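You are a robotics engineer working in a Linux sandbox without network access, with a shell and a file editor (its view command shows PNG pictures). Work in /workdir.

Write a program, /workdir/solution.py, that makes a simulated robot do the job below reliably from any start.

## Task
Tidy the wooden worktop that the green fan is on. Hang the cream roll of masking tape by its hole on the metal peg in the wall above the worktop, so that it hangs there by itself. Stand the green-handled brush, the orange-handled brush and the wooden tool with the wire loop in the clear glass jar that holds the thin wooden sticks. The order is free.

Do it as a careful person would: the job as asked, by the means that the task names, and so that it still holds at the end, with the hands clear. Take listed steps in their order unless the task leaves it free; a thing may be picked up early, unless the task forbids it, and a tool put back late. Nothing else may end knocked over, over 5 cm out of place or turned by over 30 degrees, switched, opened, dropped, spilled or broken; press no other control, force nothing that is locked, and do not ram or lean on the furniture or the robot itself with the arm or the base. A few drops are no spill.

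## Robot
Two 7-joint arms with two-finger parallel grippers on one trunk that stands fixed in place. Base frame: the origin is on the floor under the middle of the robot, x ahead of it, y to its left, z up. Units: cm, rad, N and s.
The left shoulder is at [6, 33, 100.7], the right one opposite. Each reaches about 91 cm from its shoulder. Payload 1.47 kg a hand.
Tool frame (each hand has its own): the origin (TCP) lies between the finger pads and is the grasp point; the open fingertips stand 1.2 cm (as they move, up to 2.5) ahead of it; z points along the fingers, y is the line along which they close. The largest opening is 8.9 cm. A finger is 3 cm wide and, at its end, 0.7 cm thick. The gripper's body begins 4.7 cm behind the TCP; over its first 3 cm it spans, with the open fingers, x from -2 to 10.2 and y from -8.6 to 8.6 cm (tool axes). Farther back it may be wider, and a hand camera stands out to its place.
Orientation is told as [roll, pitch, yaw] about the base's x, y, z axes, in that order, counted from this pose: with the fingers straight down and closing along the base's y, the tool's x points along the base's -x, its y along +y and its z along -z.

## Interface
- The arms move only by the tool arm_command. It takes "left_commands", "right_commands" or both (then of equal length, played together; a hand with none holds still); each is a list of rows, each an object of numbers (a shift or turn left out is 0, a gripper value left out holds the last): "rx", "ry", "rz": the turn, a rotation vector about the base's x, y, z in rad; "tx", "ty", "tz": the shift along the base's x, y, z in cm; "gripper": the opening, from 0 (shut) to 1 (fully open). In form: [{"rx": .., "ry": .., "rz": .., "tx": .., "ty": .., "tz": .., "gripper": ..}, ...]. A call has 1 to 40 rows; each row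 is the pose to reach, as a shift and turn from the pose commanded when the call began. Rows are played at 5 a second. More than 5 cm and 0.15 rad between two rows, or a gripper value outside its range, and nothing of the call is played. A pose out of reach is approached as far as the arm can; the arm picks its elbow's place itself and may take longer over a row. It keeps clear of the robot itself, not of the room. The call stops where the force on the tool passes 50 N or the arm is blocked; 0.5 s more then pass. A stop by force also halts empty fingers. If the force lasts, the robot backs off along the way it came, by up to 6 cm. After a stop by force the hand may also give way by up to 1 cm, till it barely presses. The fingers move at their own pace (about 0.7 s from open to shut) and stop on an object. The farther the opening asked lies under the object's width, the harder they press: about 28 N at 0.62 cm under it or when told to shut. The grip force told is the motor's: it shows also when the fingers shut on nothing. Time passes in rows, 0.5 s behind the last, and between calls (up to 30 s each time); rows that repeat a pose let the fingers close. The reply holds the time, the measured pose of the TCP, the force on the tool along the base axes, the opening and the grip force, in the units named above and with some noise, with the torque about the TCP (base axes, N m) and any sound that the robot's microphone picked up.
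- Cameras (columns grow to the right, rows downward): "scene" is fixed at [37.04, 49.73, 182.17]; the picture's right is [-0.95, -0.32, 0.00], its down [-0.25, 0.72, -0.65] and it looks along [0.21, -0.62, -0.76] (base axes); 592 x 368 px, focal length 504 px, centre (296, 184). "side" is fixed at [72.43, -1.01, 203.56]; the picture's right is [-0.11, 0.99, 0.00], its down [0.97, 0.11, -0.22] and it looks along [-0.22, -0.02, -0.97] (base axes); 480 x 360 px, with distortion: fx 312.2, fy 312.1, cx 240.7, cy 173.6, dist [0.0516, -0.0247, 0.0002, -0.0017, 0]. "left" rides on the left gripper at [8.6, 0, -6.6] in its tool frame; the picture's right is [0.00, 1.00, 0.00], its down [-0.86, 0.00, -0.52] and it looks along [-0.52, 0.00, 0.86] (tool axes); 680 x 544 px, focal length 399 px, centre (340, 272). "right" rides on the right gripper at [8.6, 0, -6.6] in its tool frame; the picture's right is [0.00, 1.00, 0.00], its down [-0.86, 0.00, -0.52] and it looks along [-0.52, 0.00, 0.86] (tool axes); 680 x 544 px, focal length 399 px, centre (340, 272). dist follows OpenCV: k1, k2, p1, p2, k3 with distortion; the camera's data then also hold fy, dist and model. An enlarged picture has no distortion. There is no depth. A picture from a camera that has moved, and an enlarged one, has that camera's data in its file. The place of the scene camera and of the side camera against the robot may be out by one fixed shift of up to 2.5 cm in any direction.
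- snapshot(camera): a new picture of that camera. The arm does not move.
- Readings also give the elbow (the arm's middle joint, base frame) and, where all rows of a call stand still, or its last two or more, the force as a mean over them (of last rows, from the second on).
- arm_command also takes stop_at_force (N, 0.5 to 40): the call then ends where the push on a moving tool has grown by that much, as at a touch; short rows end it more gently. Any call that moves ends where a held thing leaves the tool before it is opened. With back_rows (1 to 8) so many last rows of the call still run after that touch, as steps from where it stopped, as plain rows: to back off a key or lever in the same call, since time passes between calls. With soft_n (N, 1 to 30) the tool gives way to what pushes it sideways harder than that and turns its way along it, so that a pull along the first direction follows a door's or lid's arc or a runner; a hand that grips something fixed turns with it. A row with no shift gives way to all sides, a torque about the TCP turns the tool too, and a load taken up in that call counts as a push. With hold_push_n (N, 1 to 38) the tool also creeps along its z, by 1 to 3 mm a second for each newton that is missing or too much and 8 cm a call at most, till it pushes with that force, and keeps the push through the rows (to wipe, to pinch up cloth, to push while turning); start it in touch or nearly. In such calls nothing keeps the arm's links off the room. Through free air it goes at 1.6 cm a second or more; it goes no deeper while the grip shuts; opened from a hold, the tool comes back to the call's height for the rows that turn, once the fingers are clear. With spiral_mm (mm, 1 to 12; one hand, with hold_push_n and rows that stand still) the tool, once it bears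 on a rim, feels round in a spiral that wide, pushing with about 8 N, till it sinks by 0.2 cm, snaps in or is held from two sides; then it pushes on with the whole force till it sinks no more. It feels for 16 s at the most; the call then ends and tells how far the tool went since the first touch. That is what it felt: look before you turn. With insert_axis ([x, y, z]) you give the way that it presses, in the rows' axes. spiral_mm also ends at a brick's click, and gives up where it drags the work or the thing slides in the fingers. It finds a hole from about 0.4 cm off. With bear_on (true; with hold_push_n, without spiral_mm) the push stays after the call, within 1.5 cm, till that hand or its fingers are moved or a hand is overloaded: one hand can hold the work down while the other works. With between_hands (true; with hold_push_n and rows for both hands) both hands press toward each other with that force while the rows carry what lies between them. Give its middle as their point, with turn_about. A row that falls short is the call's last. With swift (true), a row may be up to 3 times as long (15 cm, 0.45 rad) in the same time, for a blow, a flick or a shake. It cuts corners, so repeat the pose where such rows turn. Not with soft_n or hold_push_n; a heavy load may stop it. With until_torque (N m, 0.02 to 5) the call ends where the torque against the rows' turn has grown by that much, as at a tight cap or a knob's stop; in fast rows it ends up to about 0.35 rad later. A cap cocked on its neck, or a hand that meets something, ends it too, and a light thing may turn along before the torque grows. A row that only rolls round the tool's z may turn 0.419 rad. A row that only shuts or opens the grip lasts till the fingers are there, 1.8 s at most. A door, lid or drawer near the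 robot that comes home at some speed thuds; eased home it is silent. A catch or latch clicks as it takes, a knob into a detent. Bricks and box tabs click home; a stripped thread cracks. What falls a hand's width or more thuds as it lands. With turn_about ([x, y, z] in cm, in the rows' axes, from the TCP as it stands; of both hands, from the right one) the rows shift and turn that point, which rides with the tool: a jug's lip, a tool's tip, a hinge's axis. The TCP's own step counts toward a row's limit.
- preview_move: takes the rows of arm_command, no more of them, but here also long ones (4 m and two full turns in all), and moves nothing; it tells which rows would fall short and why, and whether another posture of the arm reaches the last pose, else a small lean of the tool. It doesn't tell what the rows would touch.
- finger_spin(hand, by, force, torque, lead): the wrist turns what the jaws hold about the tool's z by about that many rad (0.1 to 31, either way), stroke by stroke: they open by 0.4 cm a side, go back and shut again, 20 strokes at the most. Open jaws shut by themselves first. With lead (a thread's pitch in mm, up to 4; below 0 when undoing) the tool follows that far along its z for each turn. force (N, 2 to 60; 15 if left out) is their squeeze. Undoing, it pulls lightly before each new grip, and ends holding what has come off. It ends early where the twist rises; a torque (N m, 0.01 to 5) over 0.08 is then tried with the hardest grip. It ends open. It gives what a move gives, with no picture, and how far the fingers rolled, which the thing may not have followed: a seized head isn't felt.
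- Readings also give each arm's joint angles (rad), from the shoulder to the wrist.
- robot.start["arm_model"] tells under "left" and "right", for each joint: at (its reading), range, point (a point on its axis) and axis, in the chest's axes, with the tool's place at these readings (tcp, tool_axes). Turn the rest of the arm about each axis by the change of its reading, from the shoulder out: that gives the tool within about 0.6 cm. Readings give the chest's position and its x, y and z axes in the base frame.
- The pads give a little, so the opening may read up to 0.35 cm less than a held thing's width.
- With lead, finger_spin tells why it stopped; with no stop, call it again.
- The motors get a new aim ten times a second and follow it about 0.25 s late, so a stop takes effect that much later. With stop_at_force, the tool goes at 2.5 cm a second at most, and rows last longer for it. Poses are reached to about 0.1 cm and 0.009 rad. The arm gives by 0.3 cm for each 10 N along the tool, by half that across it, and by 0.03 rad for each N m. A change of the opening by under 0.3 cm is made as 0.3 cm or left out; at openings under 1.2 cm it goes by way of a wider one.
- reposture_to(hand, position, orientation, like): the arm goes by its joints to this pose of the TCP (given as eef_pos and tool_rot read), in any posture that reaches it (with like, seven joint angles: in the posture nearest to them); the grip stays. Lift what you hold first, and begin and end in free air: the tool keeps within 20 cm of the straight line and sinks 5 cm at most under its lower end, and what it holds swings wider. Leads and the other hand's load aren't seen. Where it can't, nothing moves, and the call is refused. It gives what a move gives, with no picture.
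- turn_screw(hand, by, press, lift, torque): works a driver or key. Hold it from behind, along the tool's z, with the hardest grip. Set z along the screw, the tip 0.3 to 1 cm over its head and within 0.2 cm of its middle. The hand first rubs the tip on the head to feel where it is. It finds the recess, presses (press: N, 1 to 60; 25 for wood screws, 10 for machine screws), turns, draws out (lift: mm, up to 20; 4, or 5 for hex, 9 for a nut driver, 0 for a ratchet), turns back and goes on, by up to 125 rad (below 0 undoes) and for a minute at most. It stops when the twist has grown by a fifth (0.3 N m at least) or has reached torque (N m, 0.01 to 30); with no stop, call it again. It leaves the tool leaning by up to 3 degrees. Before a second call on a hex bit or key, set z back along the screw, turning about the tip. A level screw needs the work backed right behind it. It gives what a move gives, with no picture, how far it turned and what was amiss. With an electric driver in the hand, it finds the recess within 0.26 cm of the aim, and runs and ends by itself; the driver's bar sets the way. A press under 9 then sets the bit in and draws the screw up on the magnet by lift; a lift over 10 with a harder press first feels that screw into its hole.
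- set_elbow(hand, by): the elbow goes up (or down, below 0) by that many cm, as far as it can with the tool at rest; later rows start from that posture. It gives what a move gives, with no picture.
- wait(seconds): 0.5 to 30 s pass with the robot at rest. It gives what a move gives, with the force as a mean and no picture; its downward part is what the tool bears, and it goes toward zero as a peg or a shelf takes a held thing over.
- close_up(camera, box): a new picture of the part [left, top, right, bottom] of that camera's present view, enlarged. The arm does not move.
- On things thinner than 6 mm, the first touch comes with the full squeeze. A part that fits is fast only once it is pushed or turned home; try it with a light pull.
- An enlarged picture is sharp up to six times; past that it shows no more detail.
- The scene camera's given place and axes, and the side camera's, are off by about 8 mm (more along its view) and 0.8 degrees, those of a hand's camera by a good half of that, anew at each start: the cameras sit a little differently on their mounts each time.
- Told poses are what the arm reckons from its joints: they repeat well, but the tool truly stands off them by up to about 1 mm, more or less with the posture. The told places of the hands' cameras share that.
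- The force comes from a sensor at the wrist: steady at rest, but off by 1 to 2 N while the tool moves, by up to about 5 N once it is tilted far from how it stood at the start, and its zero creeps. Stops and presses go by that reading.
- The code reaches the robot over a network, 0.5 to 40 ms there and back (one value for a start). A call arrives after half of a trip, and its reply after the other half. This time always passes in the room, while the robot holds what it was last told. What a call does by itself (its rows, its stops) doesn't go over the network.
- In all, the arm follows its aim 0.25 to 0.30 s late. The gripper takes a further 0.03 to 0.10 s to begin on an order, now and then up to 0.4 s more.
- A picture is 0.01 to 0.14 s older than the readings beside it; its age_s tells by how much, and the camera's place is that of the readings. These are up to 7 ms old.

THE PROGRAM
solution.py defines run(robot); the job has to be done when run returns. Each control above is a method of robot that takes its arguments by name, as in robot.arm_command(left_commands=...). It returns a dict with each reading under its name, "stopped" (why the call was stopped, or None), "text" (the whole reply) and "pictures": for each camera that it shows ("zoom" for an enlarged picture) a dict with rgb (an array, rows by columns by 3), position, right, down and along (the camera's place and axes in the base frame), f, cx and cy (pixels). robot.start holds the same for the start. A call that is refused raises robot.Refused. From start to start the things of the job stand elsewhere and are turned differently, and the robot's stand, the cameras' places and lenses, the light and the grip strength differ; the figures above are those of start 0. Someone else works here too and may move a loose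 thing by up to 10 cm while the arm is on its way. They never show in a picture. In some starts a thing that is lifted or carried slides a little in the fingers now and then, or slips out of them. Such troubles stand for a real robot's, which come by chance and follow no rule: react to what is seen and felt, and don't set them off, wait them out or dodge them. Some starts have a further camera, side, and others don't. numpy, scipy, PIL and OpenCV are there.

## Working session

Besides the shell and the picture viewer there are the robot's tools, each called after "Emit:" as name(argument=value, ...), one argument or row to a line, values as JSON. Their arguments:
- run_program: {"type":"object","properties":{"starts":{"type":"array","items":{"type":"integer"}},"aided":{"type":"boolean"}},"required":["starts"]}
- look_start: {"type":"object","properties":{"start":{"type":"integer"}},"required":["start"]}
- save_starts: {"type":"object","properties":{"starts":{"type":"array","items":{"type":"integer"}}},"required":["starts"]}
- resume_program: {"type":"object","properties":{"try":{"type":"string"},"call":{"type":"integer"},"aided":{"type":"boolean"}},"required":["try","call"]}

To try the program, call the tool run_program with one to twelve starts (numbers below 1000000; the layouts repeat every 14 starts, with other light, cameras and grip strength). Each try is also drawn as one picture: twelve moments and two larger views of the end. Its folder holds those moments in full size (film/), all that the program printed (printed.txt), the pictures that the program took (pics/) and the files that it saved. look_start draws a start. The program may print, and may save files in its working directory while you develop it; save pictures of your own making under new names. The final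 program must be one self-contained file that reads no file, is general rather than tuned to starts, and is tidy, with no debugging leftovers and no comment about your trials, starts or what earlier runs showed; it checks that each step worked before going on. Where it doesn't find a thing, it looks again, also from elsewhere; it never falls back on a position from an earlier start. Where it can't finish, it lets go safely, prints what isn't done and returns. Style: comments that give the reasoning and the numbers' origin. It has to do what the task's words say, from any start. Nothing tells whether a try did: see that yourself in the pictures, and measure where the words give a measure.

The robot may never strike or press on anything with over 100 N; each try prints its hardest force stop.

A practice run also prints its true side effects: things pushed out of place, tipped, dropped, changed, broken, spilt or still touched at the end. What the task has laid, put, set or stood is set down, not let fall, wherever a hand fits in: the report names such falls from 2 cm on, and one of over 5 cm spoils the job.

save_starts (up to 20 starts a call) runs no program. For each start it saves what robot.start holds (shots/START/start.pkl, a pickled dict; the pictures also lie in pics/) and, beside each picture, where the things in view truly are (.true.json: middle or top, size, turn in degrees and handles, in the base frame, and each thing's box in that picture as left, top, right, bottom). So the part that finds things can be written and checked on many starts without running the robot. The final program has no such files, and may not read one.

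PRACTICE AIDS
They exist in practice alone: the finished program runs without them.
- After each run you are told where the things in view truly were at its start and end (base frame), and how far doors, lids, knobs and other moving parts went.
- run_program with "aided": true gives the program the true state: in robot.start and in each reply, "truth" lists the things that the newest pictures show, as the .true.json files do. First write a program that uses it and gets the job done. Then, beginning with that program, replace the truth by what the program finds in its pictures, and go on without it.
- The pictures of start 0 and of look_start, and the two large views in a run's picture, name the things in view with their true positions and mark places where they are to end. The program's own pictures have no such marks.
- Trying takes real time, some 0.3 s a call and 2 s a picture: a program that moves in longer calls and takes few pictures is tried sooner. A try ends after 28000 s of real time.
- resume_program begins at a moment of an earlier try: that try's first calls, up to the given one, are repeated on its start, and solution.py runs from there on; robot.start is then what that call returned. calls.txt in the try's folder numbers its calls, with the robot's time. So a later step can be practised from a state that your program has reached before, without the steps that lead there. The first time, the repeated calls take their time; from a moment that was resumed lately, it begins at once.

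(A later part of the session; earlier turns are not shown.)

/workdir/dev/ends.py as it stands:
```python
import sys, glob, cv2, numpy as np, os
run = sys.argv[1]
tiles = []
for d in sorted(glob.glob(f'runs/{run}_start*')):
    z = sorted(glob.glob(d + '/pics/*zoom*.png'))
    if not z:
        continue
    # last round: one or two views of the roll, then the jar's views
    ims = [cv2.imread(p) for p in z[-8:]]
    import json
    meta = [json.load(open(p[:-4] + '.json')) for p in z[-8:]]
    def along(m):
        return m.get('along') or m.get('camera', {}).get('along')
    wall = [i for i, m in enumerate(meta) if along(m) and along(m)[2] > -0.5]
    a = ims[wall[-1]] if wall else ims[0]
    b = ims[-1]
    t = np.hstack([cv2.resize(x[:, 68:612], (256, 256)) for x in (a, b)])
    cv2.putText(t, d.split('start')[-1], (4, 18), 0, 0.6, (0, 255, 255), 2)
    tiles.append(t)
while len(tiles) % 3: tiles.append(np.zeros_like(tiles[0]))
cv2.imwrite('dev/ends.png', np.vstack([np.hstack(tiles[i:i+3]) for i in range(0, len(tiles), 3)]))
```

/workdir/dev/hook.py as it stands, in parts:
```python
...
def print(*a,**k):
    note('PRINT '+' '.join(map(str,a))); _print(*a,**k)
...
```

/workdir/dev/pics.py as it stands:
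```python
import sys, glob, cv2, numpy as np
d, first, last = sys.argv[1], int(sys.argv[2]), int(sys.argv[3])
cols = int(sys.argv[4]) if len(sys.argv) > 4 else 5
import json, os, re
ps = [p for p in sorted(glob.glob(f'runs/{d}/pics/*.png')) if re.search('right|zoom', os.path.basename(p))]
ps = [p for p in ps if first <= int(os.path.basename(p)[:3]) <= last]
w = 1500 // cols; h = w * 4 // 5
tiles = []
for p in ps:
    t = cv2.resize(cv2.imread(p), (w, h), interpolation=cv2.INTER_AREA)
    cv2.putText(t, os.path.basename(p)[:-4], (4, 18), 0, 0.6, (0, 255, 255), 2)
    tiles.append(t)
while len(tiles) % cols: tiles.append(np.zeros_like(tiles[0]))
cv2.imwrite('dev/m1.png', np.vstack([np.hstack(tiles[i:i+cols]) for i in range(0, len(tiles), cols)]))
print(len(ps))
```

```bash
cd /workdir && python dev/ends.py 034 && sed -n 45,125p runs/034_start840009/calls.txt | tr '\n' ';'; echo; python dev/pics.py 034_start840009 52 135 6
```

```text
45 75.5 s arm_command;46 75.5 s close_up;47 77.5 s arm_command;48 77.9 s preview_move;49 83.2 s arm_command;50 87.5 s arm_command;51 88.9 s reposture_to;52 91.2 s arm_command;53 91.2 s snapshot;54 91.5 s preview_move;55 96.2 s arm_command;56 96.3 s preview_move;57 101.5 s arm_command;58 101.5 s snapshot;59 101.6 s preview_move;60 104.7 s arm_command;61 104.8 s snapshot;62 104.9 s preview_move;63 110.2 s arm_command;64 111.4 s arm_command;65 113.2 s reposture_to;66 113.2 s snapshot;67 113.3 s preview_move;68 117.1 s arm_command;69 118.5 s reposture_to;70 118.5 s snapshot;71 118.7 s preview_move;72 121.9 s arm_command;73 123.4 s reposture_to;74 123.4 s snapshot;75 135.4 s preview_move;76 139.8 s arm_command;77 141.0 s reposture_to;78 141.0 s snapshot;79 141.1 s close_up;80 141.3 s preview_move;81 142.6 s arm_command;82 143.8 s reposture_to;83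 143.8 s snapshot;84 144.0 s close_up;85 144.2 s preview_move;86 149.5 s arm_command;87 150.2 s arm_command;88 151.6 s reposture_to;89 151.6 s snapshot;90 151.7 s preview_move;91 153.7 s arm_command;92 153.7 s snapshot;93 159.6 s arm_command;94 160.1 s preview_move;95 163.0 s arm_command;96 164.8 s reposture_to;97 167.5 s arm_command;98 167.5 s snapshot;99 168.0 s preview_move;100 172.3 s arm_command;101 172.3 s snapshot;102 172.5 s preview_move;103 174.4 s arm_command;104 175.8 s reposture_to;105 175.8 s snapshot;106 181.7 s arm_command;107 182.1 s preview_move;108 185.1 s arm_command;109 187.2 s reposture_to;110 189.9 s arm_command;111 192.2 s arm_command;112 195.0 s arm_command;113 196.1 s arm_command;114 197.6 s arm_command;115 199.2 s arm_command;116 200.5 s preview_move;117 205.8 s arm_command;118 209.0 s arm_command;119 209.5 s preview_move;120 214.9 s arm_command;121 216.9 s arm_command;122 218.3 s reposture_to;123 221.1 s arm_command;124 225.6 s arm_command;125 227.1 s arm_command;
17
```

View /workdir/runs/034_start840009/film.png

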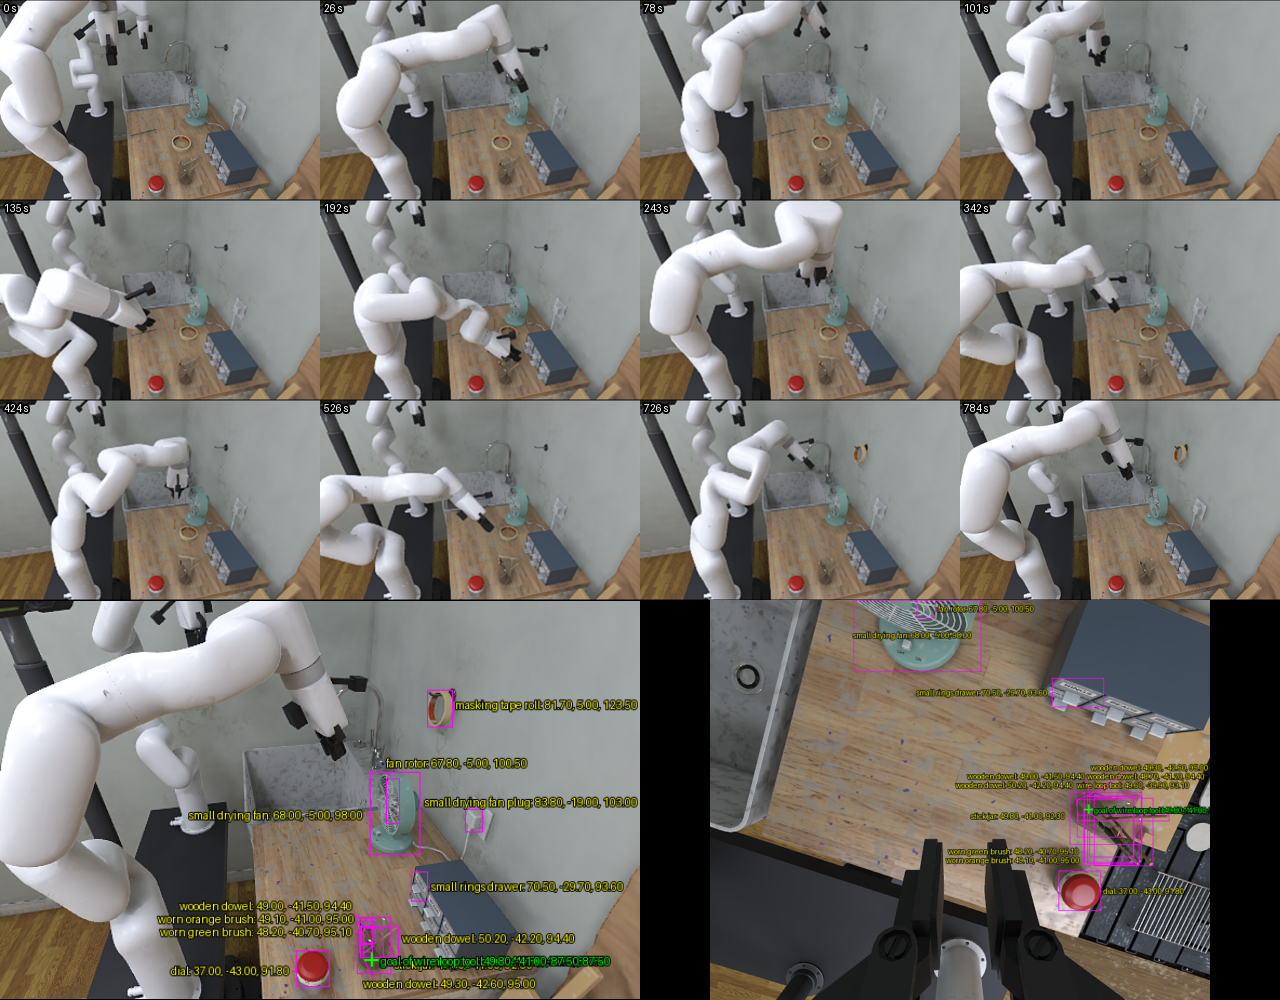

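```bash
cd /workdir && cat > solution.py <<'E'
def run(robot):
    print(robot.start["text"])
E
```

```text
(no output)
```

Emit:
resume_program(
  try="034_start840009",
  call=118,
)

```text
start 840009: the program ran to its end; ended at 209 s after 0 calls; force stops 0; side effects: loop tool is still touched; picture: runs/035_start840009/film.png
truly, at the start (base frame, cm): masking tape roll middle [53.8, -22.0, 87.9], turned -90.0 degrees; wall peg top [81.5, 5.0, 127.5], turned -90.0 degrees; worn green brush middle [36.5, -9.6, 87.3], turned -173.0 degrees; stick jar top [49.8, -41.0, 87.5], turned -90.0 degrees; worn orange brush middle [54.7, -5.1, 87.3], turned 77.0 degrees; wire loop tool middle [55.8, -32.9, 87.4], turned 18.0 degrees; tap spout middle [71.7, 42.5, 113.0], turned to 0.0 degrees (shut 0.0, open 60.0)
truly, at the end (base frame, cm): masking tape roll middle [59.8, -15.9, 87.9], turned -89.0 degrees; wall peg top [81.5, 5.0, 127.5], turned -90.0 degrees; worn green brush middle [36.5, -9.6, 87.3], turned -173.0 degrees; stick jar top [49.8, -41.0, 87.5], turned -90.0 degrees; worn orange brush middle [54.7, -5.1, 87.3], turned 77.0 degrees; wire loop tool middle [39.9, -8.2, 105.7], turned 141.0 degrees; fan rotor middle [67.8, -5.0, 100.5], turned to -0.0 degrees (shut 0.0, open 360.0); fan switch middle [64.2, -4.3, 89.6], slid to 0.0 (shut 0.0, open 1.4); small drying fan middle [68.0, -5.0, 98.0], turned -90.0 degrees; top drawer middle [49.2, -19.0, 74.4], slid to 0.0 (shut 0.0, open 44.5); wooden dowel middle [48.7, -40.8, 94.4], turned -159.0 degrees; wooden dowel middle [48.9, -41.3, 94.3], turned -162.0 degrees; wooden dowel middle [50.2, -42.1, 94.4], turned -39.0 degrees; stick jar middle [49.8, -41.0, 92.3],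 turned -90.0 degrees; wooden dowel middle [49.3, -42.7, 95.0], turned -156.0 degrees; dial middle [37.0, -43.0, 91.8], turned to 0.0 degrees (shut 0.0, open 355.0)
truly, parts that move: tap spout turns from 0 (shut) to 60 (open) degrees: 0 at the start, 0 to 0 on the way, 0 at the end; fan rotor turns from 0 (shut) to 360 (open) degrees: -0 at the start, -0 to -0 on the way, -0 at the end; fan switch slides from 0 (shut) to 14 (open) mm: 0 at the start, 0 to 0 on the way, 0 at the end; small rings drawer slides from 0 (shut) to 85 (open) mm: 0 at the start, 0 to 0 on the way, 0 at the end; dial turns from 0 (shut) to 355 (open) degrees: 0 at the start, 0 to 0 on the way, 0 at the end; small beads drawer slides from 0 (shut) to 85 (open) mm: 0 at the start, 0 to 0 on the way, 0 at the end; small bells drawer slides from 0 (shut) to 85 (open) mm: 0 at the start, 0 to 0 on the way, 0 at the end; small hooks drawer slides from 0 (shut) to 85 (open) mm: 0 at the start, 0 to 0 on the way, 0 at the end
clock: 209.0
left_eef_pos: [18.12, 33.03, 137.26]
left_tool_rot: [-0.016, -0.037, 0.426]
left_wrist_force: [-0.1, 0.4, 0.1]
left_ft_torque: [-0.06, 0.01, -0.01]
left_gripper_width: 8.88
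left_gripper_force: 0.0
left_joint angles: [0.068, -0.497, -0.017, 1.098, -0.017, 2.503, -2.677]
left_elbow: [-3.39, 33.7, 128.9]
right_eef_pos: [38.61, -7.14, 107.8]
right_tool_rot: [-0.012, 1.049, -0.688]
right_wrist_force: [0.5, -0.7, -0.2]
right_ft_torque: [0.07, 0.04, -0.02]
right_gripper_width: 0.73
right_gripper_force: 21.8
right_joint angles: [2.869, -1.014, -1.834, 1.155, -3.054, -1.653, 1.545]
right_elbow: [32.0, -35.01, 115.0]
right hand out of reach, approached as far as the arm can: row 13 (row 13: joint 5, 6 at its end (1 is at the shoulder); short by 0.5 cm and 0.052 rad)
right joints allow a turn about the tool's z of: [1.571, -4.538]
chest position: [0.0, 0.02, 100.7]
chest axes: [[1.0, 0.0001, 0.0], [-0.0001, 1.0, -0.0001], [0.0, 0.0001, 1.0]]
```

```bash
cd /workdir && cp dev/final_v4.py solution.py && cmp solution.py runs/034_start840009/solution.py && cmp solution.py runs/032_start730002/solution.py && echo "solution.py is the file of the last 24 tries" && wc -l solution.py && for d in runs/032_start* runs/034_start*; do [ -s $d/printed.txt ] && echo "$d: $(tr '\n' '|' < $d/printed.txt)"; done; python - <<'E'
import cv2,numpy as np,glob
ps=sorted(glob.glob('/workdir/runs/034_start940806/film/*.png'))
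ims=[cv2.resize(cv2.imread(p),(480,298)) for p in ps[:6]]
for im,p in zip(ims,ps): cv2.putText(im,p.split('/')[-1],(4,18),0,0.6,(0,255,255),2)
cv2.imwrite('/workdir/dev/m2.png',np.vstack([np.hstack(ims[:3]),np.hstack(ims[3:])]))
E
```

```text
solution.py is the file of the last 24 tries
1593 solution.py
runs/032_start730012: Setback with the roll of tape: the roll is no longer where it was seen|
runs/034_start840009: Setback with the roll of tape: the roll is no longer where it was seen|Setback with the wire loop tool: the arm fell short of its pose|
runs/034_start940806: Setback with the roll of tape: the roll is no longer where it was seen|
```

View /workdir/dev/ends.png

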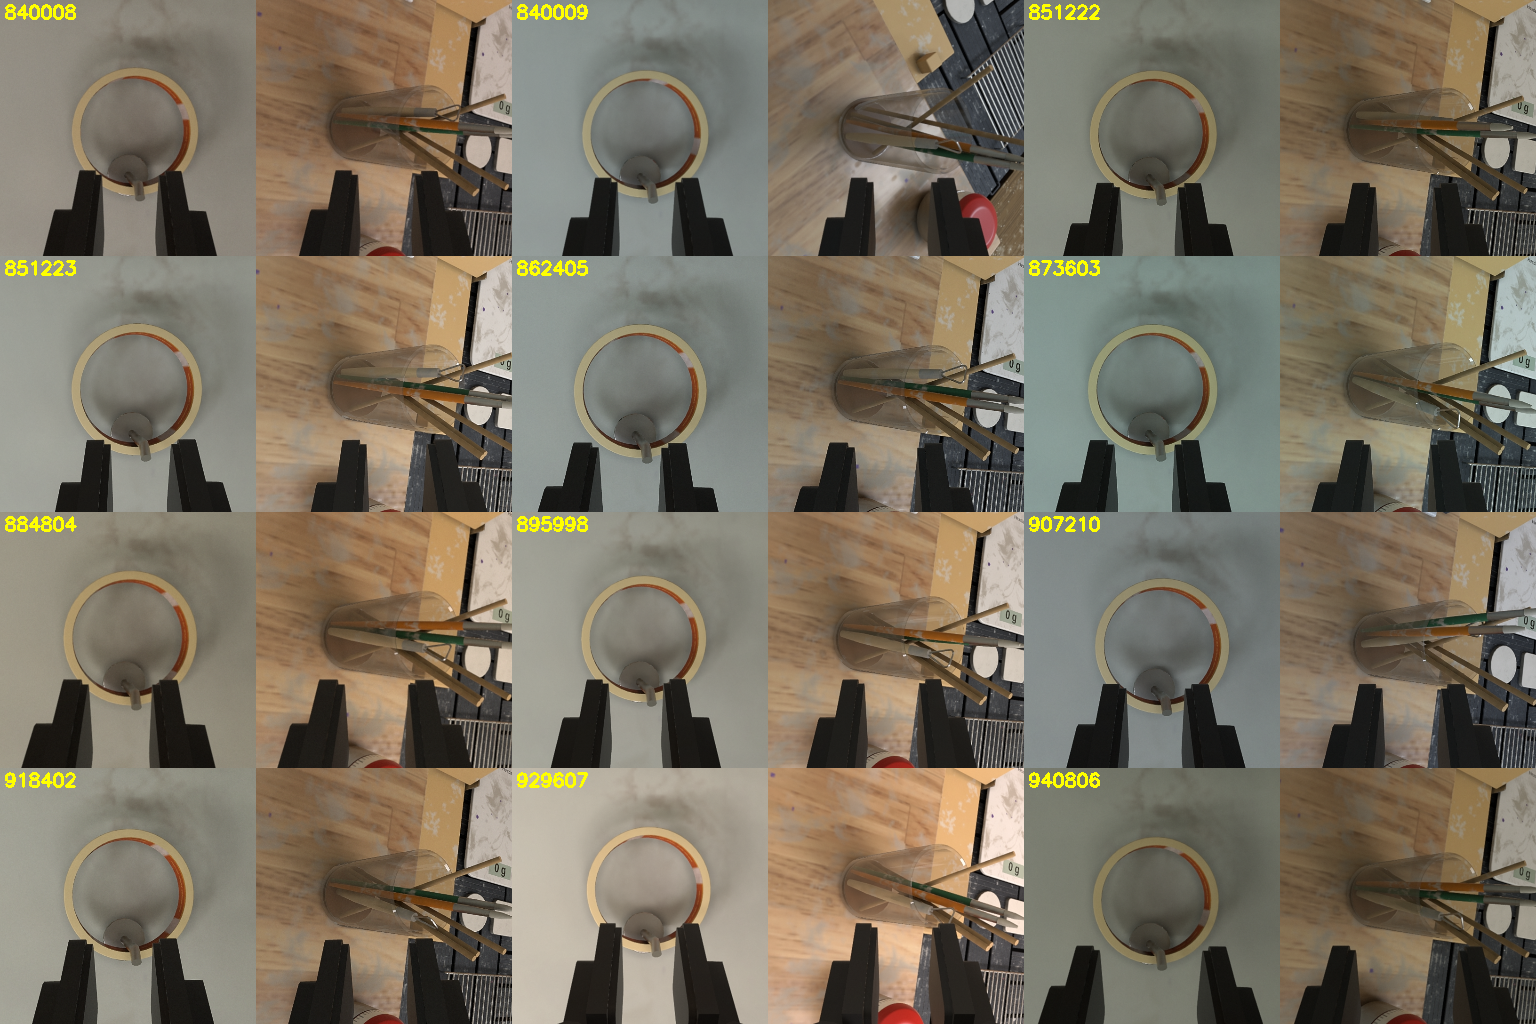

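View /workdir/dev/m2.png

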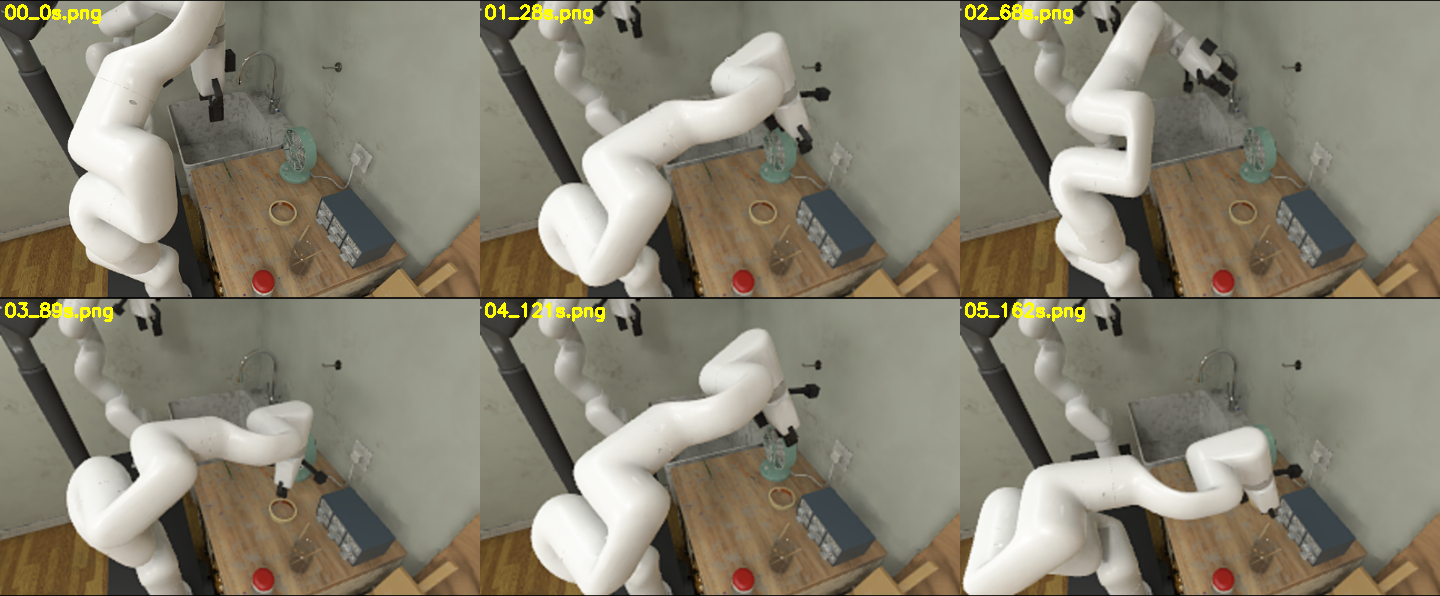

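```bash
cd /workdir && for r in $(ls runs | cut -c1-3 | sort -u | tail -17); do echo "$r: $(ls -d runs/${r}_* | wc -l) $(ls -d runs/${r}_* | sed 's/.*start//' | tr '\n' ' ' | cut -c1-90)"; done; for d in runs/02[789]_* runs/030_*; do echo "== $d calls=$(wc -l < $d/calls.txt) lines=$(wc -l < $d/solution.py) stop=$(grep -h '^_STOP_AT' $d/solution.py)"; head -c 250 $d/printed.txt; echo; head -1 $d/calls.txt; done; cmp solution.py dev/final_v4.py && echo final-ok
```

```text
019: 3 1025 1039 9 
020: 12 100 101 102 103 104 105 106 107 108 109 110 111 
021: 12 200 201 202 203 204 205 206 207 208 209 210 211 
022: 12 212 213 3114 3115 4216 4217 5318 5319 6420 6421 7522 7523 
023: 12 14142 16180 17320 22361 23607 27183 31400 41421 57722 69315 73205 86603 
024: 3 5319 57722 69315 
025: 3 12 3 8 
026: 12 500010 500011 500012 500013 500014 500015 500016 500017 500018 500019 500020 500021 
027: 1 500015 
028: 3 2 5 500015 
029: 1 500015 
030: 1 500015 
031: 12 1008 1009 1010 1011 1012 1013 1014 1015 1016 1017 1027 500015 
032: 12 730002 730003 730004 730005 730006 730007 730008 730009 730012 730013 730014 730015 
033: 5 1018 1019 1020 1021 19 
034: 12 840008 840009 851222 851223 862405 873603 884804 895998 907210 918402 929607 940806 
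035: 1 840009 
== runs/027_start500015 calls=19 lines=13 stop=
stopped stopped (left hand): the arm was blocked (forearm on something outside); the commanded pose is now the measured one
text clock: 22.9
left_eef_pos: [32.7, 41.44, 122.93]
left_tool_rot: [0.014, 0.002, -0.012]
left_wrist_force: [0.0, 0.3, -0.2]

1 3.2 s arm_command
== runs/028_start2 calls=36 lines=1657 stop=_STOP_AT=36
EXC KeyError('dev stop')

1 3.1 s arm_command
== runs/028_start5 calls=36 lines=1657 stop=_STOP_AT=36
Setback with the roll of tape: stopped in row 4 (left hand): the arm was blocked (forearm on something outside); the commanded pose is now the measured one
EXC KeyError('dev stop')

1 3.2 s arm_command
== runs/028_start500015 calls=36 lines=1657 stop=_STOP_AT=36
Setback with the roll of tape: stopped (left hand): the arm was blocked (forearm on something outside); the commanded pose is now the measured one
EXC KeyError('dev stop')

1 3.2 s arm_command
== runs/029_start500015 calls=248 lines=1584 stop=
after 245 [('small drying fan', [68.0, -15.0, 98.0], -90.0)] [ 68.49 -16.32 112.83] 2.21
[ 0.68  0.55 -0.96  1.18  1.01  1.52 -1.8 ] [ 0.07  0.39  0.03  1.22  0.53  1.3  -1.62]
[ 68.5 -16.3 112.9] 0.64
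[ 68.6 -16.7 112. ] -0.12
[ 68.7 -17.  111.3] -0
1 3.2 s arm_command
== runs/030_start500015 calls=250 lines=1661 stop=_STOP_AT=250
Setback with the roll of tape: stopped (left hand): the arm was blocked (forearm on something outside); the commanded pose is now the measured one
Setback with the wire loop tool: the arm fell short of its pose
Setback with the green brush: the jar w
1 3.2 s arm_command
final-ok
```

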